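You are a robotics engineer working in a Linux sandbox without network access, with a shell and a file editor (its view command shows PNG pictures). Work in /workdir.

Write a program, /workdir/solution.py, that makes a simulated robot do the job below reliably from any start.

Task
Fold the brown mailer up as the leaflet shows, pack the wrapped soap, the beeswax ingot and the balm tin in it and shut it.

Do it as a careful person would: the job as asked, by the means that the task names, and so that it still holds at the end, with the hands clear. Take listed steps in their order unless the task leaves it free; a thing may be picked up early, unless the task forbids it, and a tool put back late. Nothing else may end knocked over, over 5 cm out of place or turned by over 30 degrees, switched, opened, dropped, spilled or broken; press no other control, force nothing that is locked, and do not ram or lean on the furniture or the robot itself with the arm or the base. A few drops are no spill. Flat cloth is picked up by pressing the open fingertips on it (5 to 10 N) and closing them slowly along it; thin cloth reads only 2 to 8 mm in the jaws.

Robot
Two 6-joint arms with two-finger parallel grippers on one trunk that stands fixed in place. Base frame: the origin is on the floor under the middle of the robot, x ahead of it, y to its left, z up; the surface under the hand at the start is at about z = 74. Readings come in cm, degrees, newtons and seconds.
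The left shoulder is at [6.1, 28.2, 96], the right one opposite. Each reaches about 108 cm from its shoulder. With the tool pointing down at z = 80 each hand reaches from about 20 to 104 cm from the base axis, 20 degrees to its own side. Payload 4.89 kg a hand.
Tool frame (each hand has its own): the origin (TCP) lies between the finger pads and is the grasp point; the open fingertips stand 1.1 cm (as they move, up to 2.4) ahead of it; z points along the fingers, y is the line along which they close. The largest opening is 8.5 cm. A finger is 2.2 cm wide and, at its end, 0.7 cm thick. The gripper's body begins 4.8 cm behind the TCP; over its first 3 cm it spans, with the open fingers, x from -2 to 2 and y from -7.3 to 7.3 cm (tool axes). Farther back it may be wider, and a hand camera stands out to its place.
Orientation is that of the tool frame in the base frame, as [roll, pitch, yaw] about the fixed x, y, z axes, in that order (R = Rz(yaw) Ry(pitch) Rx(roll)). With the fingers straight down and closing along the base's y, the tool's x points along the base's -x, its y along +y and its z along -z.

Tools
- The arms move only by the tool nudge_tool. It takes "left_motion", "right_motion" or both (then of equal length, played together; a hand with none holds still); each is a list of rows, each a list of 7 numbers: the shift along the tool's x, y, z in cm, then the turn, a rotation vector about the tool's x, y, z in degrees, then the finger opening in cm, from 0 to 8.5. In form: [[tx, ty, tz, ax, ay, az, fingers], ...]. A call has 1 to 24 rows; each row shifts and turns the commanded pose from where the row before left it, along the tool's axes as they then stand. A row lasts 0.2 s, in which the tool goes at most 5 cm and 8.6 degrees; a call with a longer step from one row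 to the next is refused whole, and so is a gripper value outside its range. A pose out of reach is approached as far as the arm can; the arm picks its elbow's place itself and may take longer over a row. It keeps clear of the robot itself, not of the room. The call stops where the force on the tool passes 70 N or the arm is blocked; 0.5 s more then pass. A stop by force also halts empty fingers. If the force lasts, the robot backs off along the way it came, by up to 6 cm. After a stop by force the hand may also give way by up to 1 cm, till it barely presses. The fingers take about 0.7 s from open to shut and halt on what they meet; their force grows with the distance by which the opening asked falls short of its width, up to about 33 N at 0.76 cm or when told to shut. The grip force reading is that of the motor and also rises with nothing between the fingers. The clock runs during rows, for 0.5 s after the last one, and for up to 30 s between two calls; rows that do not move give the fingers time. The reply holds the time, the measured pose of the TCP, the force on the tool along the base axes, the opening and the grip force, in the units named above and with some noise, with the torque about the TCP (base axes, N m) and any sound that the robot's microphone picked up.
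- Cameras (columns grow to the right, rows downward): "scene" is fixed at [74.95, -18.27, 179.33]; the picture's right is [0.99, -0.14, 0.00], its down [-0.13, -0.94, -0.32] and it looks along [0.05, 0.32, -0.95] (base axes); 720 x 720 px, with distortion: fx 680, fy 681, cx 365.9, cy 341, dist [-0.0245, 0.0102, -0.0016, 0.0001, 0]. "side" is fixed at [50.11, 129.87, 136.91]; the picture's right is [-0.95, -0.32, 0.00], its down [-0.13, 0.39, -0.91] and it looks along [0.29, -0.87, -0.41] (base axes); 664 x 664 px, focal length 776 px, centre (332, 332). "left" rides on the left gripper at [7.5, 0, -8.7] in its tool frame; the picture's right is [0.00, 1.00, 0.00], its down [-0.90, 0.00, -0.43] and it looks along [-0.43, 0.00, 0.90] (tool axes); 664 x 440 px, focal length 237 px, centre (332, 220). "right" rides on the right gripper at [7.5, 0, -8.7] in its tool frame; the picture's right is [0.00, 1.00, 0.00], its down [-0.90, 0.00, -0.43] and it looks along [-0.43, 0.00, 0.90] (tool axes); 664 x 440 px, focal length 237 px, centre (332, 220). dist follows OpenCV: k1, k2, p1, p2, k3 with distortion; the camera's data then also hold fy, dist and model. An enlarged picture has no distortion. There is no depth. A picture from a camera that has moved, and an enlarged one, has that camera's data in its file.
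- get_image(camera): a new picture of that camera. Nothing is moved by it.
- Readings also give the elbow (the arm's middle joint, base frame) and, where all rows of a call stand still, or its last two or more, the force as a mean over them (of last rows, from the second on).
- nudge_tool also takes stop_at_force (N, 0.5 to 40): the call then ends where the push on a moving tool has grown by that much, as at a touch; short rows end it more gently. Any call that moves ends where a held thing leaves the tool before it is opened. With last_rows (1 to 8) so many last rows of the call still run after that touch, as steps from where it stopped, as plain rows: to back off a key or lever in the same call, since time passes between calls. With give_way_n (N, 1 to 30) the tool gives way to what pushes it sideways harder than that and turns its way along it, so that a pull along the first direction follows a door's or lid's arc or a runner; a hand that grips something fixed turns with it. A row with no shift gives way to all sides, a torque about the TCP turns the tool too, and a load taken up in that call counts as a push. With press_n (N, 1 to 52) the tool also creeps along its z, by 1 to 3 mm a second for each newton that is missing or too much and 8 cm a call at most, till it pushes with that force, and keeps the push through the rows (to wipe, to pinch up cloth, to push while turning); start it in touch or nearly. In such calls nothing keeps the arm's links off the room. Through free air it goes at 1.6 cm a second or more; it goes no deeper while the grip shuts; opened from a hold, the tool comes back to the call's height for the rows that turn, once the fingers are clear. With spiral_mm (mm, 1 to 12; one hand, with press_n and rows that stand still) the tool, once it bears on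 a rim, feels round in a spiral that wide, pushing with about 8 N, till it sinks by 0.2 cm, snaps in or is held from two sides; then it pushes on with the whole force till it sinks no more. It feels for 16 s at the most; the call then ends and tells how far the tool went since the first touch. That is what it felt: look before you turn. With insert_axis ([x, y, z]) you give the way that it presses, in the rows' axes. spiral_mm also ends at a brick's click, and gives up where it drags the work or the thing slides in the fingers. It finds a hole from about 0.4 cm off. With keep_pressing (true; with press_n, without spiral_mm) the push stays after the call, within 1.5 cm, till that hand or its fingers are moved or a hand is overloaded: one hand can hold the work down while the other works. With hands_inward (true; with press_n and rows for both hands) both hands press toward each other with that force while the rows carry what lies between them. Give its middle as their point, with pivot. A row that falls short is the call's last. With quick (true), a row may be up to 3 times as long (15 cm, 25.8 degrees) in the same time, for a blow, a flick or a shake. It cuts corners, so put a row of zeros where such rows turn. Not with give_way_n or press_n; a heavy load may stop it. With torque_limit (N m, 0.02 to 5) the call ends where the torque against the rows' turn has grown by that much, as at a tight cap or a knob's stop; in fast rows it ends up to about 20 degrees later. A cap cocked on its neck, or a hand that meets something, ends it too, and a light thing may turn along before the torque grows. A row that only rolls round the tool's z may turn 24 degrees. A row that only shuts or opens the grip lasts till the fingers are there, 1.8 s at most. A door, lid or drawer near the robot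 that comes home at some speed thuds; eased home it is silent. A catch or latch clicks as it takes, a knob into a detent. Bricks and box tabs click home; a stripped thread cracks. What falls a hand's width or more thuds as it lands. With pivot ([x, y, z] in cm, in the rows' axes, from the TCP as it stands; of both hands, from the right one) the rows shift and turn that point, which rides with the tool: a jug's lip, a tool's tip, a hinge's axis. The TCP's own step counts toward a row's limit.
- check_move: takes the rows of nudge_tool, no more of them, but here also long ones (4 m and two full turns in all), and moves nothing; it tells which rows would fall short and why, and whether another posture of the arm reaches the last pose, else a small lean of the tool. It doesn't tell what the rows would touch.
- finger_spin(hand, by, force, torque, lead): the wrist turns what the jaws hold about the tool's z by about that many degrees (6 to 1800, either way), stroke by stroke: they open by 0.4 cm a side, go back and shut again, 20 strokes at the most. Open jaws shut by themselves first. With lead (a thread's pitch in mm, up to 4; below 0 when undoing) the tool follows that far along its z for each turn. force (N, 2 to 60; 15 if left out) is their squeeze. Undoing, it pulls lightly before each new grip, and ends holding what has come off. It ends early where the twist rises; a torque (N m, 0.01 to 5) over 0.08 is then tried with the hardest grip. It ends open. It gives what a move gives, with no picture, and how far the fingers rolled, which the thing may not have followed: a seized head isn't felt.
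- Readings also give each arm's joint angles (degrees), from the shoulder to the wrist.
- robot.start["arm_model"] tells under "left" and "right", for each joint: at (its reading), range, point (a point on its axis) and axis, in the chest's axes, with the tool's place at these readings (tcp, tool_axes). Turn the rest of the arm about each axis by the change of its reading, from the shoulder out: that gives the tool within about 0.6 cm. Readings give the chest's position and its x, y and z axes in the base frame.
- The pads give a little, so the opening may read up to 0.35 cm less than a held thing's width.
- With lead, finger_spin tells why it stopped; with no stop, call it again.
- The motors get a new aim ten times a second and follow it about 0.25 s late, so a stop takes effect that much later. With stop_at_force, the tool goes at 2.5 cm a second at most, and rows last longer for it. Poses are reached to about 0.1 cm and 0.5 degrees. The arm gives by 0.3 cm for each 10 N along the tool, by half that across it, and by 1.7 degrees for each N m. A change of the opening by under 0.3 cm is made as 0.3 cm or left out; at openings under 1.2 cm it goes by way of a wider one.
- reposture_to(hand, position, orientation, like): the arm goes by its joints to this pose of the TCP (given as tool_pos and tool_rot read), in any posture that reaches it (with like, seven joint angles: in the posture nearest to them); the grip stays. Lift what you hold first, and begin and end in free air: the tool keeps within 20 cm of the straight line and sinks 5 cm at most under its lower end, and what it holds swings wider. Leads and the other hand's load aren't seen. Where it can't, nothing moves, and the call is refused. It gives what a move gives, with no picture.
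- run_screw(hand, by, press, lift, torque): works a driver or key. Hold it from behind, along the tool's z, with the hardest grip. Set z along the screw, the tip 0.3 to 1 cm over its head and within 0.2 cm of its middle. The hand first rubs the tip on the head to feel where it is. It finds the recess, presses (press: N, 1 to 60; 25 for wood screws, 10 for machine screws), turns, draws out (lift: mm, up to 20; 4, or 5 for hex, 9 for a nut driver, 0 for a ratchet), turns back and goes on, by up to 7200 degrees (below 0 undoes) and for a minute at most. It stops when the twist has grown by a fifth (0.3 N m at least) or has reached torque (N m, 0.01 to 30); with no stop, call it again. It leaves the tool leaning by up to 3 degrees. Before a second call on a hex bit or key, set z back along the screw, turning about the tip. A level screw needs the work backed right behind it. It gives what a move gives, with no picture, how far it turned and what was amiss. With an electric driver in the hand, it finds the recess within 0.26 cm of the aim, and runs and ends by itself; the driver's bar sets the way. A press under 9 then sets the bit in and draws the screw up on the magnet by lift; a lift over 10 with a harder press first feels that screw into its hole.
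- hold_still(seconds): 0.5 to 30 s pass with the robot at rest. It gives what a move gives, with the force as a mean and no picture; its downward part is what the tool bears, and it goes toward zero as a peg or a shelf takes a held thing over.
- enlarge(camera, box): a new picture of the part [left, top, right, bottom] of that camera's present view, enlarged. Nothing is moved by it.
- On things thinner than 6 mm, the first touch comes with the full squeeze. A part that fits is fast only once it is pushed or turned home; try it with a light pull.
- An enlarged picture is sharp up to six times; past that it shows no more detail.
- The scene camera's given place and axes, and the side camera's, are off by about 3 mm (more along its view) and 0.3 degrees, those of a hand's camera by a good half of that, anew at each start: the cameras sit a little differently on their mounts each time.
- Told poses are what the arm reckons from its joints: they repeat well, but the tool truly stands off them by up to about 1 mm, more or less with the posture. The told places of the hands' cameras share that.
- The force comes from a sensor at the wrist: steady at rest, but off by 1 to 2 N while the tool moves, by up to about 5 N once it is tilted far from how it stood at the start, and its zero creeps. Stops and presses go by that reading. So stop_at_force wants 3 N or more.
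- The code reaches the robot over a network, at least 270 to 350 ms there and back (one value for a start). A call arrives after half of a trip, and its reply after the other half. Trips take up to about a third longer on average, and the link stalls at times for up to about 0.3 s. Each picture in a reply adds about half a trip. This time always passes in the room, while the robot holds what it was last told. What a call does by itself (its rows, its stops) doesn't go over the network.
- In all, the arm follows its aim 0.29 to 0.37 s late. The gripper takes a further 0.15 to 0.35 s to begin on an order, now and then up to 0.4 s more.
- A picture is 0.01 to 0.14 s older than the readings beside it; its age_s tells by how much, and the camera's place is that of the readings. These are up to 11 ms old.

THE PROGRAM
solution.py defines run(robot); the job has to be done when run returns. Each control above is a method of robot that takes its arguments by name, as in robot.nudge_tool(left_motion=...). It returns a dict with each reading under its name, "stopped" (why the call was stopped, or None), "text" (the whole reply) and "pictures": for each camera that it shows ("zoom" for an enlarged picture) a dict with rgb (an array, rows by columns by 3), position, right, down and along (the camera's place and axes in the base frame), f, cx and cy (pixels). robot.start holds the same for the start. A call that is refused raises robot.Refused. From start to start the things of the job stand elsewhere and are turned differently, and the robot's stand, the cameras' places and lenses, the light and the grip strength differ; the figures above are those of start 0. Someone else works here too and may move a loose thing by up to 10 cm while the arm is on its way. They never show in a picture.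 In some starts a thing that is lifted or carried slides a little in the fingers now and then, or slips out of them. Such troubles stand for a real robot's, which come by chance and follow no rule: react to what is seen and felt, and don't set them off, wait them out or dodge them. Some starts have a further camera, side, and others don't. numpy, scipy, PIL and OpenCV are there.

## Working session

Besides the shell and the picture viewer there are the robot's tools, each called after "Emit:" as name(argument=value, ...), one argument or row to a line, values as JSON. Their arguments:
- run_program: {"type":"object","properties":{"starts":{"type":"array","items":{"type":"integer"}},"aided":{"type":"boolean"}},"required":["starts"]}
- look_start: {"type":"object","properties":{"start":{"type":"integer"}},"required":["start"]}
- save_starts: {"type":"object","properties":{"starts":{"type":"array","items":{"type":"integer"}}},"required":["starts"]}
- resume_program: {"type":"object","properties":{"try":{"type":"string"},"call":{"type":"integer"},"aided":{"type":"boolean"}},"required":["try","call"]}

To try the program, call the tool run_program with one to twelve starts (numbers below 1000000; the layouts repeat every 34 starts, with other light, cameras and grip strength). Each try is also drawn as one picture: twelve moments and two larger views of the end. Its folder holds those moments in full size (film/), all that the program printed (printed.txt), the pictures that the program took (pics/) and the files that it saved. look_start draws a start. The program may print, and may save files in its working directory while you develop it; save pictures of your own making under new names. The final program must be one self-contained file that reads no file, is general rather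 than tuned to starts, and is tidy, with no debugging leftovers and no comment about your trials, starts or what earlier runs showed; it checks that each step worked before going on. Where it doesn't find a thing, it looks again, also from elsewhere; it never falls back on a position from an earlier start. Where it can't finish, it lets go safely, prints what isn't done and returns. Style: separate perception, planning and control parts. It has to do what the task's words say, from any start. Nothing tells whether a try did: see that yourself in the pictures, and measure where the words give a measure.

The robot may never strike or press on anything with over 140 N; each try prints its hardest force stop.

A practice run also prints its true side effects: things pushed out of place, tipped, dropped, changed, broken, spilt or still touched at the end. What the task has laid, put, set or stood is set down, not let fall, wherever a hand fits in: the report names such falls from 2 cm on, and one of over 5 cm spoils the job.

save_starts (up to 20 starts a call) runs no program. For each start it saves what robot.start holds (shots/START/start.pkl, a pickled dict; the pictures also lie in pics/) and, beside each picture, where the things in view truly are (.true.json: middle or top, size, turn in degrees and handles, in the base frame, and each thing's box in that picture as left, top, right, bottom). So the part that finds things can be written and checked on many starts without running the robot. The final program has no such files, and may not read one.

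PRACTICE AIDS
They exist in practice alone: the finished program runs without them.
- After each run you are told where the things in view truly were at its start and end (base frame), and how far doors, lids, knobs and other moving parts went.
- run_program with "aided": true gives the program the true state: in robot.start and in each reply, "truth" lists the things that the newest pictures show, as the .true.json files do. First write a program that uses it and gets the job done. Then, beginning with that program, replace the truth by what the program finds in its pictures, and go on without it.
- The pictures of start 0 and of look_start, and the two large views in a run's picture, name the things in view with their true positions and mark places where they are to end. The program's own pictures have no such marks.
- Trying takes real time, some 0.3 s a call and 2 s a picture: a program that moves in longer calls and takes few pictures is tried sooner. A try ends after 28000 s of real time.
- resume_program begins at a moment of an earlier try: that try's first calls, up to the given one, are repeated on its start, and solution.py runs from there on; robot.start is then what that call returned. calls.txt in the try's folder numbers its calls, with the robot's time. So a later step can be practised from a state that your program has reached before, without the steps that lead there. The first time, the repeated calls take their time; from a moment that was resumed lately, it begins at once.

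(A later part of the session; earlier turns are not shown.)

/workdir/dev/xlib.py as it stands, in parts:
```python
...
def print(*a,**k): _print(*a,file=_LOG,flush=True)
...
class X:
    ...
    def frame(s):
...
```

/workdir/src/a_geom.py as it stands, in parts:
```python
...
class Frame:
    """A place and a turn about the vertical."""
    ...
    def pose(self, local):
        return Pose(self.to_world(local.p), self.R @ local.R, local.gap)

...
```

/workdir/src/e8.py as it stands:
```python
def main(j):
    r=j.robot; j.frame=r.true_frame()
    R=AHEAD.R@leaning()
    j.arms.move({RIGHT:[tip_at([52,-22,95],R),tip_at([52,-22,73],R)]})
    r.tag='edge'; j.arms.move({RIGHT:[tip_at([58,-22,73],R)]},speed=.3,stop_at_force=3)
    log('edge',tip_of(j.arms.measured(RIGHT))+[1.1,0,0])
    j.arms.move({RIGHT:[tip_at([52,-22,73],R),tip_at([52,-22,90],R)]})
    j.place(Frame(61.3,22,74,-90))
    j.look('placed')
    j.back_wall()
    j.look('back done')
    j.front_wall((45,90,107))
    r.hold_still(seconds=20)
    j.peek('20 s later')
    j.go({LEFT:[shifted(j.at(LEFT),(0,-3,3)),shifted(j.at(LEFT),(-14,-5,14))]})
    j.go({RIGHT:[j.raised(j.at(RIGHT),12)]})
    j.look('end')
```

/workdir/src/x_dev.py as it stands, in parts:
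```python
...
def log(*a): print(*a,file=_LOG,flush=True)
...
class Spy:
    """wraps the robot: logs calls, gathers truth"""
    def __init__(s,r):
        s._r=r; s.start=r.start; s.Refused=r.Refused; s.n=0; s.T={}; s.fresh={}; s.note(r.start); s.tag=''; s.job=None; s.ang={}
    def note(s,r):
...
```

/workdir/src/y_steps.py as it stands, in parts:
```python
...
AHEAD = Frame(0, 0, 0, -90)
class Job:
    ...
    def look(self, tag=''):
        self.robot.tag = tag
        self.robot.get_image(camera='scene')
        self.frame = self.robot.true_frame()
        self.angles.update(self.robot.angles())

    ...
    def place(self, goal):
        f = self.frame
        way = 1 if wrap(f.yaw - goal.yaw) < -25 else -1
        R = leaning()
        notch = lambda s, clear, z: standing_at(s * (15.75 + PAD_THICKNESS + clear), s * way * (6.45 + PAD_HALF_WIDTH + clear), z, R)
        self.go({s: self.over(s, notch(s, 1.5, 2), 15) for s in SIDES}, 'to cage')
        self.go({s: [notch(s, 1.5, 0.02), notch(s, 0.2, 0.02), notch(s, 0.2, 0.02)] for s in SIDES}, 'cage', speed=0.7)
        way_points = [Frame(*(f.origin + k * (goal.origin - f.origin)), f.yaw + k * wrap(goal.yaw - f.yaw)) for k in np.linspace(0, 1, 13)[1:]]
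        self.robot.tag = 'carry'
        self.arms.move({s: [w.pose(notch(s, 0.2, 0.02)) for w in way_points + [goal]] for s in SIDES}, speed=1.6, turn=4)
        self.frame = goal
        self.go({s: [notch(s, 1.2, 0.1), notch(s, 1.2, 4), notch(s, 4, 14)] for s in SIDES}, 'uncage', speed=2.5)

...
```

Emit:
run_program(
  starts=[33,5,8],
  aided=true,
)

```text
start 33: the program crashed; ended at 30 s after 11 calls; force stops 0; side effects: order box front is still touched; picture: runs/011_start33/film.png
truly, at the start (base frame, cm): brown mailer middle [73.3, 28.8, 74.1], turned -97.0 degrees; wrapped soap middle [89.6, -13.8, 75.8], turned -15.0 degrees; brown mailer inside top [73.7, 28.8, 74.3], turned -97.0 degrees; beeswax ingot middle [87.5, -21.7, 75.7], turned -15.0 degrees; balm tin middle [85.5, -29.7, 75.7], turned -15.0 degrees; brown mailer front wall middle [63.6, 30.0, 74.1], turned to 0.0 degrees (shut 90.0, open 0.0); brown mailer right front ear middle [62.2, 17.2, 74.1], turned to -0.0 degrees (shut 90.0, open 0.0); brown mailer right outer wall middle [71.7, 15.2, 74.1], turned to 0.0 degrees (shut 90.0, open 0.0); brown mailer right wall top middle [71.3, 11.5, 74.1], turned to 0.0 degrees (shut 90.0, open 0.0); brown mailer back wall middle [83.0, 27.7, 74.1], turned to -0.0 degrees (shut 90.0, open 0.0); brown mailer right inner wall middle [70.8, 7.8, 74.1], turned to 0.0 degrees (shut 90.0, open 0.0); brown mailer left front ear middle [65.2, 42.8, 74.1], turned to -0.0 degrees (shut 90.0, open 0.0); brown mailer right back ear middle [81.4, 14.9, 74.1], turned to 0.0 degrees (shut 90.0, open 0.0); brown mailer left outer wall middle [74.9, 42.5, 74.1], turned to 0.0 degrees (shut 90.0, open 0.0); brown mailer left wall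 top middle [75.3, 46.2, 74.1], turned to 0.0 degrees (shut 90.0, open 0.0); brown mailer left back ear middle [84.4, 40.5, 74.1], turned to 0.0 degrees (shut 90.0, open 0.0)
truly, at the end (base frame, cm): brown mailer middle [63.5, 22.5, 78.2], turned -86.0 degrees; wrapped soap middle [89.6, -13.8, 75.8], turned -15.0 degrees; brown mailer inside top [63.8, 22.5, 78.5], turned -86.0 degrees; beeswax ingot middle [87.5, -21.7, 75.7], turned -15.0 degrees; balm tin middle [85.5, -29.7, 75.7], turned -15.0 degrees; brown mailer front wall middle [55.3, 21.7, 73.0], turned to -4.7 degrees (shut 90.0, open 0.0); brown mailer right front ear middle [56.2, 8.9, 73.6], turned to 0.2 degrees (shut 90.0, open 0.0); brown mailer left lid wing middle [79.6, 35.8, 87.3], turned to 0.2 degrees (shut 90.0, open 0.0); brown mailer right outer wall middle [64.4, 8.8, 78.8], turned to -0.2 degrees (shut 90.0, open 0.0); brown mailer left back ear middle [71.0, 36.1, 82.4], turned to 0.1 degrees (shut 90.0, open 0.0); brown mailer right wall top middle [64.7, 5.1, 79.0], turned to 0.0 degrees (shut 90.0, open 0.0); brown mailer left front ear middle [54.5, 34.6, 72.4], turned to 0.2 degrees (shut 90.0, open 0.0); brown mailer lid middle [80.3, 24.1, 87.8], turned to -0.0 degrees (shut 90.0, open 0.0); brown mailer right inner wall middle [64.9, 1.4, 79.1], turned to 0.0 degrees (shut 90.0, open 0.0); brown mailer back wall middle [72.0, 23.3, 83.1], turned to -1.0 degrees (shut 90.0, open 0.0); brown mailer left outer wall middle [62.6, 36.2, 77.5], turned to 0.0 degrees (shut 90.0, open 0.0)
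truly, parts that move: brown mailer front wall turns from 90 (shut) to 0 (open) degrees: 0 at the start, -4.7 to 0 on the way, -4.7 at the end; brown mailer right front ear turns from 90 (shut) to 0 (open) degrees: -0 at the start, -0 to 0.2 on the way, 0.2 at the end; brown mailer right outer wall turns from 90 (shut) to 0 (open) degrees: 0 at the start, -0.4 to 0 on the way, -0.2 at the end; brown mailer right wall top turns from 90 (shut) to 0 (open) degrees: 0 at the start, 0 to 0 on the way, 0 at the end; brown mailer back wall turns from 90 (shut) to 0 (open) degrees: -0 at the start, -1 to 0.1 on the way, -1 at the end; brown mailer right inner wall turns from 90 (shut) to 0 (open) degrees: 0 at the start, 0 to 0 on the way, 0 at the end; brown mailer left front ear turns from 90 (shut) to 0 (open) degrees: -0 at the start, -0 to 0.2 on the way, 0.2 at the end; brown mailer right back ear turns from 90 (shut) to 0 (open) degrees: 0 at the start, 0 to 0 on the way, 0 at the end
Traceback (most recent call last):
  File "solution.py", line 442, in run
    try: main(j)
         ~~~~^^^
  File "solution.py", line 432, in main
    j.back_wall()
    ~~~~~~~~~~~^^
  File "solution.py", line 398, in back_wall
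    self.peek('seesaw', (0, 8, 2), 55)
    ~~~~~~~~~^^^^^^^^^^^^^^^^^^^^^^^^^
  File "solution.py", line 373, in peek
    self.robot.zoom(cam, self.frame.to_world(at), size, tag)
    ~~~~~~~~~~~~~~~^^^^^^^^^^^^^^^^^^^^^^^^^^^^^^^^^^^^^^^^^
  File "solution.py", line 328, in zoom
    if cam not in s.cams: s.cams[cam]=(s.start.get('pictures') or {}).get(cam) or s.get_image(camera=cam)['pictures'][cam]
       ^^^^^^^^^^^^^^^^^
TypeError: argument of type 'function' is not iterable

start 5: the program crashed; ended at 31 s after 11 calls; force stops 0; side effects: order box front is still touched; picture: runs/011_start5/film.png
truly, at the start (base frame, cm): brown mailer middle [75.2, 28.6, 74.1], turned -84.0 degrees; wrapped soap middle [81.5, -13.9, 75.8], turned -75.0 degrees; brown mailer inside top [75.6, 28.6, 74.3], turned -84.0 degrees; beeswax ingot middle [73.6, -16.0, 75.7], turned -75.0 degrees; balm tin middle [65.7, -18.1, 75.7], turned -75.0 degrees; brown mailer left outer wall middle [73.9, 42.3, 74.1], turned to 0.0 degrees (shut 90.0, open 0.0); brown mailer left front ear middle [64.3, 40.5, 74.1], turned to -0.0 degrees (shut 90.0, open 0.0); brown mailer front wall middle [65.5, 27.6, 74.1], turned to 0.0 degrees (shut 90.0, open 0.0); brown mailer left wall top middle [73.5, 46.0, 74.1], turned to 0.0 degrees (shut 90.0, open 0.0); brown mailer left inner wall middle [73.1, 49.7, 74.1], turned to 0.0 degrees (shut 90.0, open 0.0); brown mailer left back ear middle [83.6, 42.3, 74.1], turned to 0.0 degrees (shut 90.0, open 0.0); brown mailer back wall middle [85.0, 29.5, 74.1], turned to -0.0 degrees (shut 90.0, open 0.0); order board middle [73.6, -16.0, 74.4], turned -75.0 degrees; brown mailer right front ear middle [66.8, 14.8, 74.1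], turned to -0.0 degrees (shut 90.0, open 0.0); brown mailer right outer wall middle [76.5, 14.9, 74.1], turned to 0.0 degrees (shut 90.0, open 0.0); brown mailer left lid wing middle [93.5, 42.2, 74.1], turned to 0.0 degrees (shut 90.0, open 0.0)
truly, at the end (base frame, cm): brown mailer middle [65.8, 22.9, 74.3], turned -81.0 degrees; wrapped soap middle [81.5, -13.9, 75.8], turned -75.0 degrees; brown mailer inside top [66.2, 22.9, 74.5], turned -81.0 degrees; beeswax ingot middle [73.6, -16.0, 75.7], turned -75.0 degrees; balm tin middle [65.7, -18.1, 75.7], turned -75.0 degrees; brown mailer left lid wing middle [83.3, 37.4, 74.2], turned to 0.3 degrees (shut 90.0, open 0.0); brown mailer front wall middle [56.1, 21.4, 74.1], turned to -3.4 degrees (shut 90.0, open 0.0); brown mailer right front ear middle [58.1, 8.7, 74.2], turned to 0.3 degrees (shut 90.0, open 0.0); brown mailer left back ear middle [73.4, 37.0, 74.2], turned to 0.0 degrees (shut 90.0, open 0.0); brown mailer right outer wall middle [67.8, 9.3, 74.4], turned to -0.3 degrees (shut 90.0, open 0.0); brown mailer lid middle [85.0, 25.8, 74.3], turned to -0.0 degrees (shut 90.0, open 0.0); brown mailer right wall top middle [68.4, 5.6, 74.5], turned to 0.0 degrees (shut 90.0, open 0.0); brown mailer tuck flap middle [94.2, 27.1, 74.2], turned to 0.0 degrees (shut 90.0, open 0.0); brown mailer left front ear middle [54.3, 34.1, 74.0], turned to 0.3 degrees (shut 90.0, open 0.0); brown mailer back wall middle [75.5, 24.3, 74.3], turned to -0.6 degrees (shut 90.0, open 0.0); brown mailer right inner wall middle [68.9, 1.9, 74.5], turned to 0.0 degrees (shut 90.0, open 0.0)
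truly, parts that move: brown mailer left outer wall turns from 90 (shut) to 0 (open) degrees: 0 at the start, 0 to 0 on the way, -0 at the end; brown mailer left front ear turns from 90 (shut) to 0 (open) degrees: -0 at the start, -0 to 0.3 on the way, 0.3 at the end; brown mailer front wall turns from 90 (shut) to 0 (open) degrees: 0 at the start, -3.4 to 0 on the way, -3.4 at the end; brown mailer left wall top turns from 90 (shut) to 0 (open) degrees: 0 at the start, 0 to 0.3 on the way, 0.3 at the end; brown mailer left inner wall turns from 90 (shut) to 0 (open) degrees: 0 at the start, 0 to 0 on the way, 0 at the end; brown mailer left back ear turns from 90 (shut) to 0 (open) degrees: 0 at the start, 0 to 0 on the way, 0 at the end; brown mailer back wall turns from 90 (shut) to 0 (open) degrees: -0 at the start, -0.6 to -0 on the way, -0.6 at the end; brown mailer right front ear turns from 90 (shut) to 0 (open) degrees: -0 at the start, -0 to 0.3 on the way, 0.3 at the end
Traceback (most recent call last):
  File "solution.py", line 442, in run
    try: main(j)
         ~~~~^^^
  File "solution.py", line 432, in main
    j.back_wall()
    ~~~~~~~~~~~^^
  File "solution.py", line 398, in back_wall
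    self.peek('seesaw', (0, 8, 2), 55)
    ~~~~~~~~~^^^^^^^^^^^^^^^^^^^^^^^^^
  File "solution.py", line 373, in peek
    self.robot.zoom(cam, self.frame.to_world(at), size, tag)
    ~~~~~~~~~~~~~~~^^^^^^^^^^^^^^^^^^^^^^^^^^^^^^^^^^^^^^^^^
  File "solution.py", line 328, in zoom
    if cam not in s.cams: s.cams[cam]=(s.start.get('pictures') or {}).get(cam) or s.get_image(camera=cam)['pictures'][cam]
       ^^^^^^^^^^^^^^^^^
TypeError: argument of type 'function' is not iterable

start 8: the program crashed; ended at 33 s after 12 calls; force stops 0; side effects: order box front is still touched; picture: runs/011_start8/film.png
truly, at the start (base frame, cm): brown mailer middle [76.7, 17.2, 74.1], turned -127.0 degrees; wrapped soap middle [74.6, -11.1, 75.8], turned 46.0 degrees; brown mailer inside top [77.0, 16.9, 74.3], turned -127.0 degrees; beeswax ingot middle [80.5, -16.8, 75.7], turned 46.0 degrees; balm tin middle [86.5, -22.5, 75.7], turned 46.0 degrees; brown mailer right front ear middle [61.2, 12.7, 74.1], turned to -0.0 degrees (shut 90.0, open 0.0); brown mailer front wall middle [68.9, 23.0, 74.1], turned to 0.0 degrees (shut 90.0, open 0.0); order board middle [80.5, -16.8, 74.4], turned 46.0 degrees; brown mailer right inner wall middle [64.0, 0.2, 74.1], turned to 0.0 degrees (shut 90.0, open 0.0); brown mailer right outer wall middle [68.4, 6.2, 74.1], turned to 0.0 degrees (shut 90.0, open 0.0); brown mailer right wall top middle [66.2, 3.2, 74.1], turned to 0.0 degrees (shut 90.0, open 0.0); brown mailer left front ear middle [76.7, 33.3, 74.1], turned to -0.0 degrees (shut 90.0, open 0.0); brown mailer right back ear middle [76.7, 1.1, 74.1], turned to 0.0 degrees (shut 90.0, open 0.0); brown mailer right lid wing middle [85.2, -4.0, 74.1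], turned to 0.0 degrees (shut 90.0, open 0.0)
truly, at the end (base frame, cm): brown mailer middle [67.4, 21.1, 74.4], turned -104.0 degrees; wrapped soap middle [74.6, -11.1, 75.8], turned 46.0 degrees; brown mailer inside top [67.8, 21.0, 74.6], turned -104.0 degrees; beeswax ingot middle [80.5, -16.8, 75.7], turned 46.0 degrees; balm tin middle [86.5, -22.5, 75.7], turned 46.0 degrees; brown mailer left lid wing middle [89.3, 27.6, 74.6], turned to -0.1 degrees (shut 90.0, open 0.0); brown mailer front wall middle [58.0, 23.5, 74.2], turned to -3.4 degrees (shut 90.0, open 0.0); brown mailer right front ear middle [54.8, 11.0, 74.1], turned to 1.4 degrees (shut 90.0, open 0.0); brown mailer left back ear middle [80.0, 31.1, 74.7], turned to 0.0 degrees (shut 90.0, open 0.0); brown mailer right outer wall middle [64.0, 7.7, 74.3], turned to 0.5 degrees (shut 90.0, open 0.0); brown mailer lid middle [86.2, 16.2, 74.4], turned to 0.0 degrees (shut 90.0, open 0.0); brown mailer left front ear middle [61.3, 35.9, 74.4], turned to 0.0 degrees (shut 90.0, open 0.0); brown mailer right wall top middle [63.1, 4.1, 74.2], turned to 0.3 degrees (shut 90.0, open 0.0); brown mailer tuck flap middle [95.2, 13.9, 74.3], turned to -0.0 degrees (shut 90.0, open 0.0); brown mailer back wall middle [76.9, 18.6, 74.5], turned to -0.7 degrees (shut 90.0, open 0.0); brown mailer right inner wall middle [62.1, 0.6, 74.2], turned to 0.0 degrees (shut 90.0, open 0.0)
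truly, parts that move: brown mailer right front ear turns from 90 (shut) to 0 (open) degrees: -0 at the start, -0 to 1.4 on the way, 1.4 at the end; brown mailer front wall turns from 90 (shut) to 0 (open) degrees: 0 at the start, -3.4 to 0 on the way, -3.4 at the end; brown mailer right inner wall turns from 90 (shut) to 0 (open) degrees: 0 at the start, 0 to 0 on the way, 0 at the end; brown mailer right outer wall turns from 90 (shut) to 0 (open) degrees: 0 at the start, 0 to 0.5 on the way, 0.5 at the end; brown mailer right wall top turns from 90 (shut) to 0 (open) degrees: 0 at the start, 0 to 0.3 on the way, 0.3 at the end; brown mailer left front ear turns from 90 (shut) to 0 (open) degrees: -0 at the start, -0 to -0 on the way, 0 at the end; brown mailer right back ear turns from 90 (shut) to 0 (open) degrees: 0 at the start, 0 to 0 on the way, 0 at the end; brown mailer right lid wing turns from 90 (shut) to 0 (open) degrees: 0 at the start, 0 to 0 on the way, 0 at the end
Traceback (most recent call last):
  File "solution.py", line 442, in run
    try: main(j)
         ~~~~^^^
  File "solution.py", line 432, in main
    j.back_wall()
    ~~~~~~~~~~~^^
  File "solution.py", line 398, in back_wall
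    self.peek('seesaw', (0, 8, 2), 55)
    ~~~~~~~~~^^^^^^^^^^^^^^^^^^^^^^^^^
  File "solution.py", line 373, in peek
    self.robot.zoom(cam, self.frame.to_world(at), size, tag)
    ~~~~~~~~~~~~~~~^^^^^^^^^^^^^^^^^^^^^^^^^^^^^^^^^^^^^^^^^
  File "solution.py", line 328, in zoom
    if cam not in s.cams: s.cams[cam]=(s.start.get('pictures') or {}).get(cam) or s.get_image(camera=cam)['pictures'][cam]
       ^^^^^^^^^^^^^^^^^
TypeError: argument of type 'function' is not iterable
```

```bash
cd /workdir; sed -i "s/        if not hasattr(s,'cams'): s.cams={}\n//; /hasattr(s,'cams')/d; s/s.job=None; s.ang={}/s.job=None; s.cams={}/" src/x_dev.py
cat > src/z_run.py <<'EOF'
def run(robot):
    import traceback
    spy=Spy(robot); j=Job(spy); spy.job=j
    try: main(j)
    except Failure as e:
        log('FAIL',e,j.arms.reading['text']); print('FAIL',e); spy.get_image(camera='scene'); spy.get_image(camera='side')
    except Exception as e:
        log(traceback.format_exc()); print('CRASH',repr(e))
EOF
./lg 011 20 200
```

```text
/workdir/runs/011_start33
[1] t=2.7 | r [ 52.92 -15.26 -0.94] F[-0.6 -0.9 0.4] g0.0 p8
[2] edge t=6.6 TOUCH | r [ 52.48 -11.41 -1.04] F[-0.1 -0.8 0.4] g0.0 p8
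edge [ 56.93 -21.95 72.96]
[3] t=8.5 | r [ 52.99 -15.22 16.02] F[-0.3 -0.3 0. ] g0.0 p8
[4] to cage t=11.9 | l [-17.86 9.07 2.14] F[-0.7 0.8 0.5] g0.0 p-12 | r [17.78 -9. 2.14] F[-0.4 -0.4 0. ] g0.0 p34
[5] cage t=14.2 | l [-16.61 7.79 0.08] F[-0.3 1. 0.3] g0.0 p-12 | r [16.51 -7.72 0.16] F[ 0.2 -0.2 0.8] g0.0 p34
[6] carry t=17.7 | l [-9.2 -5.3 0.26] F[-1.4 2. 4.7] g0.0 p-9 | r [ 25.49 -16.86 0.13] F[ 0.1 -0.1 0.3] g0.0 p34
[7] uncage t=20.3 | l [-20.34 11.55 14.07] F[-0.1 1.2 0.7] g0.0 p-12 | r [ 20.33 -11.52 14.09] F[ 0.1 -0.2 -0.1] g0.0 p32
[8] placed LOOK scene ([64.9, 22.4, 74.2], -85.0, 0) 
[9] to seesaw t=25.1 | l [-18.04 20.52 1.64] F[-0. 0.8 0.2] g0.0 p-25 | r [ 2.91 -10.77 2.58] F[ 0.4 0.4 -0.4] g4.03 p36
[10] seesaw t=27.8 | r [ 3.01 -10.8 -0.08] F[ 2.2 -0.8 5.6] g4.09 p36
[11] under t=29.5 | l [-13.28 20.54 1.59] F[ 0. 0.1 -0.2] g0.0 p-22 | r [ 2.99 -10.83 -0.1 ] F[ 2.1 -2.7 5. ] g4.09 p36
/workdir/runs/011_start5
[1] t=2.3 | r [ 48.13 -27.97 -0.94] F[0.3 0.4 0. ] g0.0 p8
[2] edge t=6.3 TOUCH | r [ 48.53 -23.96 -1. ] F[-0.3 -0.9 0.4] g0.0 p7
edge [ 57.1 -22. 73. ]
[3] t=8.3 | r [ 48.14 -27.97 15.94] F[ 0.1 0.2 -0.7] g0.0 p8
[4] to cage t=11.8 | l [-17.86 9.01 2.05] F[-0.1 0.6 0.1] g0.0 p-14 | r [17.8 -9.02 2.06] F[ 0.4 0.4 -0.3] g0.0 p30
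[5] cage t=14.2 | l [-16.57 7.77 0.07] F[-1.6 1.2 -0.2] g0.0 p-13 | r [16.52 -7.78 0.16] F[ 0.8 -0.8 2. ] g0.0 p31
[6] carry t=17.8 | l [-10.51 -5.12 0.26] F[-2.1 2.4 5. ] g0.0 p-9 | r [ 20.98 -23.77 0.1 ] F[-0.3 0.4 -0.6] g0.0 p34
[7] uncage t=20.4 | l [-20.34 11.49 13.97] F[ 0.1 -0.3 0. ] g0.0 p-12 | r [ 20.39 -11.52 14.03] F[-0.2 0.2 -0.6] g0.0 p32
[8] placed LOOK scene ([65.8, 22.1, 74.2], -81.0, 0) 
[9] to seesaw t=25.3 | l [-17.96 20.47 1.55] F[-0.6 1.3 1.1] g0.0 p-26 | r [ 2.99 -10.85 2.54] F[-0.2 0.3 -0.2] g4.08 p34
[10] seesaw t=28.8 | r [ 3.19 -10.69 -0.02] F[4.3 0.7 6.5] g4.44 p34
[11] under t=30.6 | l [-13.28 20.47 1.59] F[-0.7 1.5 0.9] g0.0 p-23 | r [ 3.14 -10.69 -0.02] F[ 4.1 -0.4 6.3] g4.44 p34
/workdir/runs/011_start8
[1] t=2.4 | r [46.22 3.72 -1.02] F[ 0.5 -0.2 0.2] g0.0 p8
[2] edge t=6.3 TOUCH | r [43.84 6.77 -1. ] F[ 1.5 -0.8 0.1] g0.0 p8
edge [ 56.91 -21.96 73. ]
[3] t=8.2 | r [46.16 3.75 15.96] F[0.6 0.3 0. ] g0.0 p8
[4] to cage t=11.6 | l [-17.85 -8.97 2.18] F[0.5 0.1 0.7] g0.0 p-6 | r [17.78 9. 2.07] F[0.3 0.5 0.1] g0.0 p20
[5] cage t=13.9 | l [-16.56 -7.73 0.06] F[-0.4 -0.5 -0.1] g0.0 p-5 | r [16.55 7.76 0.09] F[ 0.6 -0.6 1.1] g0.0 p22
[6] carry t=19.7 | l [ -3.19 -31.34 0.13] F[-0.1 0.2 -0.1] g0.0 p-12 | r [13.98 0.97 0.18] F[1.7 2. 5. ] g0.0 p27
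[7] t=20.8 | l [ -3.26 -31.34 0.14] F[ 0.2 0.4 -0.2] g0.0 p-12 | r [13.97 0.97 0.18] F[1.4 1.9 5.5] g0.0 p27
[8] uncage t=23.3 | l [-20.4 -11.51 14.02] F[ 0.2 -0.4 -0.3] g0.0 p-18 | r [20.3 11.57 14.01] F[-0.1 -0.2 -0.9] g0.0 p24
[9] placed LOOK scene ([67.3, 20.7, 74.1], -104.0, 0) 
[10] to seesaw t=27.7 | l [-17.99 20.44 1.67] F[-1.8 0.1 1.5] g0.0 p-15 | r [ 2.99 -10.81 2.54] F[-0.8 -0.5 -0.9] g4.0 p39
[11] seesaw t=31.0 | r [ 3.11 -10.74 -0.06] F[ 3. -1. 4.7] g4.39 p39
[12] under t=32.9 | l [-13.26 20.48 1.63] F[-1.8 -0.2 1. ] g0.0 p-13 | r [ 3.1 -10.74 -0.07] F[ 2.3 -1. 4.5] g4.39 p39
```

```bash
cd /workdir; python3 - <<'EOF'
s=open('src/y_steps.py').read()
s=s.replace("notch(s, 1.5, 0.02), notch(s, 0.2, 0.02), notch(s, 0.2, 0.02)","notch(s, 1.5, -0.25), notch(s, 1.5, -0.25), notch(s, 0.2, -0.25), notch(s, 0.2, -0.25)").replace("w.pose(notch(s, 0.2, 0.02))","w.pose(notch(s, 0.2, -0.25))").replace("speed=1.6, turn=4","speed=1.0, turn=3").replace("notch(s, 1.2, 0.1)","notch(s, 1.0, -0.1)").replace("notch(s, 1.2, 4)","notch(s, 1.0, 4)")
open('src/y_steps.py','w').write(s)
s=open('src/e8.py').read()
a=s.index("    R=AHEAD"); b=s.index("    j.back_wall")
s=s[:a]+"""    for k in range(3):
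        j.place(Frame(61.3,22,74,-90))
        j.look('placed')
        if abs(j.frame.origin[0]-61.3)<.6 and abs(j.frame.yaw+90)<2.5: break
    else: return
"""+s[b:]
open('src/e8.py','w').write(s)
EOF
./mk e8
```

```text
(no output)
```

Emit:
run_program(
  starts=[33,5,8],
  aided=true,
)

```text
start 33: the program ran to its end; ended at 52 s after 26 calls; force stops 0; side effects: order box is still touched; picture: runs/012_start33/film.png
truly, at the start (base frame, cm): brown mailer middle [73.3, 28.8, 74.1], turned -97.0 degrees; wrapped soap middle [89.6, -13.8, 75.8], turned -15.0 degrees; brown mailer inside top [73.7, 28.8, 74.3], turned -97.0 degrees; beeswax ingot middle [87.5, -21.7, 75.7], turned -15.0 degrees; balm tin middle [85.5, -29.7, 75.7], turned -15.0 degrees; brown mailer front wall middle [63.6, 30.0, 74.1], turned to 0.0 degrees (shut 90.0, open 0.0); brown mailer right front ear middle [62.2, 17.2, 74.1], turned to -0.0 degrees (shut 90.0, open 0.0); brown mailer right outer wall middle [71.7, 15.2, 74.1], turned to 0.0 degrees (shut 90.0, open 0.0); brown mailer right wall top middle [71.3, 11.5, 74.1], turned to 0.0 degrees (shut 90.0, open 0.0); brown mailer back wall middle [83.0, 27.7, 74.1], turned to -0.0 degrees (shut 90.0, open 0.0); brown mailer right inner wall middle [70.8, 7.8, 74.1], turned to 0.0 degrees (shut 90.0, open 0.0); brown mailer left front ear middle [65.2, 42.8, 74.1], turned to -0.0 degrees (shut 90.0, open 0.0); brown mailer right back ear middle [81.4, 14.9, 74.1], turned to 0.0 degrees (shut 90.0, open 0.0); brown mailer left outer wall middle [74.9, 42.5, 74.1], turned to 0.0 degrees (shut 90.0, open 0.0); brown mailer left wall top middle [75.3, 46.2, 74.1], turned to 0.0 degrees (shut 90.0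, open 0.0); brown mailer left back ear middle [84.4, 40.5, 74.1], turned to 0.0 degrees (shut 90.0, open 0.0)
truly, at the end (base frame, cm): brown mailer middle [60.6, 23.3, 74.1], turned -86.0 degrees; wrapped soap middle [89.6, -13.8, 75.8], turned -15.0 degrees; brown mailer inside top [61.0, 23.4, 74.3], turned -86.0 degrees; beeswax ingot middle [87.5, -21.7, 75.7], turned -15.0 degrees; balm tin middle [85.5, -29.7, 75.7], turned -15.0 degrees; brown mailer right outer wall middle [61.6, 9.6, 74.2], turned to 0.0 degrees (shut 90.0, open 0.0); brown mailer front wall middle [50.8, 22.6, 74.1], turned to -1.3 degrees (shut 90.0, open 0.0); brown mailer right front ear middle [51.9, 9.8, 74.1], turned to 0.1 degrees (shut 90.0, open 0.0); brown mailer right wall top middle [61.9, 5.9, 74.2], turned to -0.0 degrees (shut 90.0, open 0.0); brown mailer back wall middle [70.3, 24.1, 74.3], turned to 2.3 degrees (shut 90.0, open 0.0); brown mailer left front ear middle [50.0, 35.4, 74.1], turned to 0.0 degrees (shut 90.0, open 0.0); brown mailer right back ear middle [71.2, 11.2, 74.3], turned to -0.0 degrees (shut 90.0, open 0.0); brown mailer right inner wall middle [62.2, 2.2, 74.2], turned to -0.0 degrees (shut 90.0, open 0.0); brown mailer left inner wall middle [59.0, 44.4, 74.2], turned to -0.0 degrees (shut 90.0, open 0.0); brown mailer left wall top middle [59.2, 40.8, 74.2], turned to 0.1 degrees (shut 90.0, open 0.0); brown mailer left outer wall middle [59.5, 37.0, 74.2], turned to 0.0 degrees (shut 90.0, open 0.0)
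truly, parts that move: brown mailer front wall turns from 90 (shut) to 0 (open) degrees: 0 at the start, -2.2 to 0 on the way, -1.3 at the end; brown mailer right front ear turns from 90 (shut) to 0 (open) degrees: -0 at the start, -0 to 0.2 on the way, 0.1 at the end; brown mailer right outer wall turns from 90 (shut) to 0 (open) degrees: 0 at the start, 0 to 0 on the way, 0 at the end; brown mailer right wall top turns from 90 (shut) to 0 (open) degrees: 0 at the start, 0 to 0 on the way, -0 at the end; brown mailer back wall turns from 90 (shut) to 0 (open) degrees: -0 at the start, -1.1 to 9.4 on the way, 2.3 at the end; brown mailer right inner wall turns from 90 (shut) to 0 (open) degrees: 0 at the start, 0 to 0 on the way, -0 at the end; brown mailer left front ear turns from 90 (shut) to 0 (open) degrees: -0 at the start, -0 to -0 on the way, 0 at the end; brown mailer right back ear turns from 90 (shut) to 0 (open) degrees: 0 at the start, 0 to 0 on the way, -0 at the end
FAIL a pose was out of reach

start 5: the program ran to its end; ended at 54 s after 26 calls; force stops 0; side effects: order box is still touched; picture: runs/012_start5/film.png
truly, at the start (base frame, cm): brown mailer middle [75.2, 28.6, 74.1], turned -84.0 degrees; wrapped soap middle [81.5, -13.9, 75.8], turned -75.0 degrees; brown mailer inside top [75.6, 28.6, 74.3], turned -84.0 degrees; beeswax ingot middle [73.6, -16.0, 75.7], turned -75.0 degrees; balm tin middle [65.7, -18.1, 75.7], turned -75.0 degrees; brown mailer left outer wall middle [73.9, 42.3, 74.1], turned to 0.0 degrees (shut 90.0, open 0.0); brown mailer left front ear middle [64.3, 40.5, 74.1], turned to -0.0 degrees (shut 90.0, open 0.0); brown mailer front wall middle [65.5, 27.6, 74.1], turned to 0.0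 degrees (shut 90.0, open 0.0); brown mailer left wall top middle [73.5, 46.0, 74.1], turned to 0.0 degrees (shut 90.0, open 0.0); brown mailer left inner wall middle [73.1, 49.7, 74.1], turned to 0.0 degrees (shut 90.0, open 0.0); brown mailer left back ear middle [83.6, 42.3, 74.1], turned to 0.0 degrees (shut 90.0, open 0.0); brown mailer back wall middle [85.0, 29.5, 74.1], turned to -0.0 degrees (shut 90.0, open 0.0); order board middle [73.6, -16.0, 74.4], turned -75.0 degrees; brown mailer right front ear middle [66.8, 14.8, 74.1], turned to -0.0 degrees (shut 90.0, open 0.0); brown mailer right outer wall middle [76.5, 14.9, 74.1], turned to 0.0 degrees (shut 90.0, open 0.0); brown mailer left lid wing middle [93.5, 42.2, 74.1], turned to 0.0 degrees (shut 90.0, open 0.0)
truly, at the end (base frame, cm): brown mailer middle [60.6, 23.4, 74.1], turned -85.0 degrees; wrapped soap middle [81.5, -13.9, 75.8], turned -75.0 degrees; brown mailer inside top [61.0, 23.4, 74.3], turned -85.0 degrees; beeswax ingot middle [73.6, -16.0, 75.7], turned -75.0 degrees; balm tin middle [65.7, -18.1, 75.7], turned -75.0 degrees; brown mailer right outer wall middle [61.8, 9.7, 74.1], turned to 0.0 degrees (shut 90.0, open 0.0); brown mailer front wall middle [50.9, 22.5, 74.1], turned to -1.3 degrees (shut 90.0, open 0.0); brown mailer right front ear middle [52.1, 9.7, 74.1], turned to 0.1 degrees (shut 90.0, open 0.0); brown mailer right wall top middle [62.2, 6.0, 74.2], turned to -0.0 degrees (shut 90.0, open 0.0); brown mailer back wall middle [70.4, 24.2, 74.3], turned to 2.7 degrees (shut 90.0, open 0.0); brown mailer left front ear middle [49.9, 35.4, 74.1], turned to 0.0 degrees (shut 90.0, open 0.0); brown mailer right back ear middle [71.4, 11.4, 74.3], turned to -0.0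 degrees (shut 90.0, open 0.0); brown mailer right inner wall middle [62.5, 2.3, 74.2], turned to -0.0 degrees (shut 90.0, open 0.0); brown mailer left inner wall middle [58.8, 44.5, 74.2], turned to -0.0 degrees (shut 90.0, open 0.0); brown mailer left wall top middle [59.1, 40.8, 74.2], turned to 0.0 degrees (shut 90.0, open 0.0); brown mailer left outer wall middle [59.4, 37.1, 74.1], turned to -0.0 degrees (shut 90.0, open 0.0)
truly, parts that move: brown mailer left outer wall turns from 90 (shut) to 0 (open) degrees: 0 at the start, 0 to 0 on the way, -0 at the end; brown mailer left front ear turns from 90 (shut) to 0 (open) degrees: -0 at the start, -0 to -0 on the way, 0 at the end; brown mailer front wall turns from 90 (shut) to 0 (open) degrees: 0 at the start, -2.4 to 0 on the way, -1.3 at the end; brown mailer left wall top turns from 90 (shut) to 0 (open) degrees: 0 at the start, 0 to 0 on the way, 0 at the end; brown mailer left inner wall turns from 90 (shut) to 0 (open) degrees: 0 at the start, 0 to 0 on the way, -0 at the end; brown mailer left back ear turns from 90 (shut) to 0 (open) degrees: 0 at the start, 0 to 0 on the way, 0 at the end; brown mailer back wall turns from 90 (shut) to 0 (open) degrees: -0 at the start, -1.2 to 9.7 on the way, 2.7 at the end; brown mailer right front ear turns from 90 (shut) to 0 (open) degrees: -0 at the start, -0 to 0.1 on the way, 0.1 at the end
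FAIL a pose was out of reach

start 8: the program ran to its end; ended at 54 s after 26 calls; force stops 0; side effects: order box is still touched; picture: runs/012_start8/film.png
truly, at the start (base frame, cm): brown mailer middle [76.7, 17.2, 74.1], turned -127.0 degrees; wrapped soap middle [74.6, -11.1, 75.8], turned 46.0 degrees; brown mailer inside top [77.0, 16.9, 74.3], turned -127.0 degrees; beeswax ingot middle [80.5, -16.8, 75.7], turned 46.0 degrees; balm tin middle [86.5, -22.5, 75.7], turned 46.0 degrees; brown mailer right front ear middle [61.2, 12.7, 74.1], turned to -0.0 degrees (shut 90.0, open 0.0); brown mailer front wall middle [68.9, 23.0, 74.1], turned to 0.0 degrees (shut 90.0, open 0.0); order board middle [80.5, -16.8, 74.4], turned 46.0 degrees; brown mailer right inner wall middle [64.0, 0.2, 74.1], turned to 0.0 degrees (shut 90.0, open 0.0); brown mailer right outer wall middle [68.4, 6.2, 74.1], turned to 0.0 degrees (shut 90.0, open 0.0); brown mailer right wall top middle [66.2, 3.2, 74.1], turned to 0.0 degrees (shut 90.0, open 0.0); brown mailer left front ear middle [76.7, 33.3, 74.1], turned to -0.0 degrees (shut 90.0, open 0.0); brown mailer right back ear middle [76.7, 1.1, 74.1], turned to 0.0 degrees (shut 90.0, open 0.0); brown mailer right lid wing middle [85.2, -4.0, 74.1], turned to 0.0 degrees (shut 90.0, open 0.0)
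truly, at the end (base frame, cm): brown mailer middle [60.8, 23.2, 74.1], turned -87.0 degrees; wrapped soap middle [74.6, -11.1, 75.8], turned 46.0 degrees; brown mailer inside top [61.2, 23.2, 74.3], turned -87.0 degrees; beeswax ingot middle [80.5, -16.8, 75.7], turned 46.0 degrees; balm tin middle [86.5, -22.5, 75.7], turned 46.0 degrees; brown mailer right outer wall middle [61.5, 9.5, 74.1], turned to 0.0 degrees (shut 90.0, open 0.0); brown mailer front wall middle [51.0, 22.6, 74.1], turned to -1.4 degrees (shut 90.0, open 0.0); brown mailer right front ear middle [51.8, 9.8, 74.1], turned to 0.0 degrees (shut 90.0, open 0.0); brown mailer right wall top middle [61.8, 5.7, 74.2], turned to 0.0 degrees (shut 90.0, open 0.0); brown mailer back wall middle [70.6, 23.7, 74.4], turned to 4.0 degrees (shut 90.0, open 0.0); brown mailer left front ear middle [50.4, 35.5, 74.1], turned to -0.4 degrees (shut 90.0, open 0.0); brown mailer right back ear middle [71.1, 10.9, 74.4], turned to -0.0 degrees (shut 90.0, open 0.0); brown mailer right inner wall middle [62.0, 2.1, 74.2], turned to -0.0 degrees (shut 90.0, open 0.0); brown mailer left inner wall middle [59.5, 44.3, 74.2], turned to -0.0 degrees (shut 90.0, open 0.0); brown mailer left wall top middle [59.8, 40.6, 74.2], turned to 0.0 degrees (shut 90.0, open 0.0); brown mailer left outer wall middle [60.0, 36.9, 74.2], turned to 0.0 degrees (shut 90.0, open 0.0)
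truly, parts that move: brown mailer right front ear turns from 90 (shut) to 0 (open) degrees: -0 at the start, -0 to -0 on the way, 0 at the end; brown mailer front wall turns from 90 (shut) to 0 (open) degrees: 0 at the start, -2.4 to 0 on the way, -1.4 at the end; brown mailer right inner wall turns from 90 (shut) to 0 (open) degrees: 0 at the start, 0 to 0 on the way, -0 at the end; brown mailer right outer wall turns from 90 (shut) to 0 (open) degrees: 0 at the start, 0 to 0.1 on the way, 0 at the end; brown mailer right wall top turns from 90 (shut) to 0 (open) degrees: 0 at the start, 0 to 0 on the way, 0 at the end; brown mailer left front ear turns from 90 (shut) to 0 (open) degrees: -0 at the start, -0.4 to -0 on the way, -0.4 at the end; brown mailer right back ear turns from 90 (shut) to 0 (open) degrees: 0 at the start, 0 to 0 on the way, -0 at the end; brown mailer right lid wing turns from 90 (shut) to 0 (open) degrees: 0 at the start, 0 to 0 on the way, 0 at the end
FAIL a pose was out of reach
```

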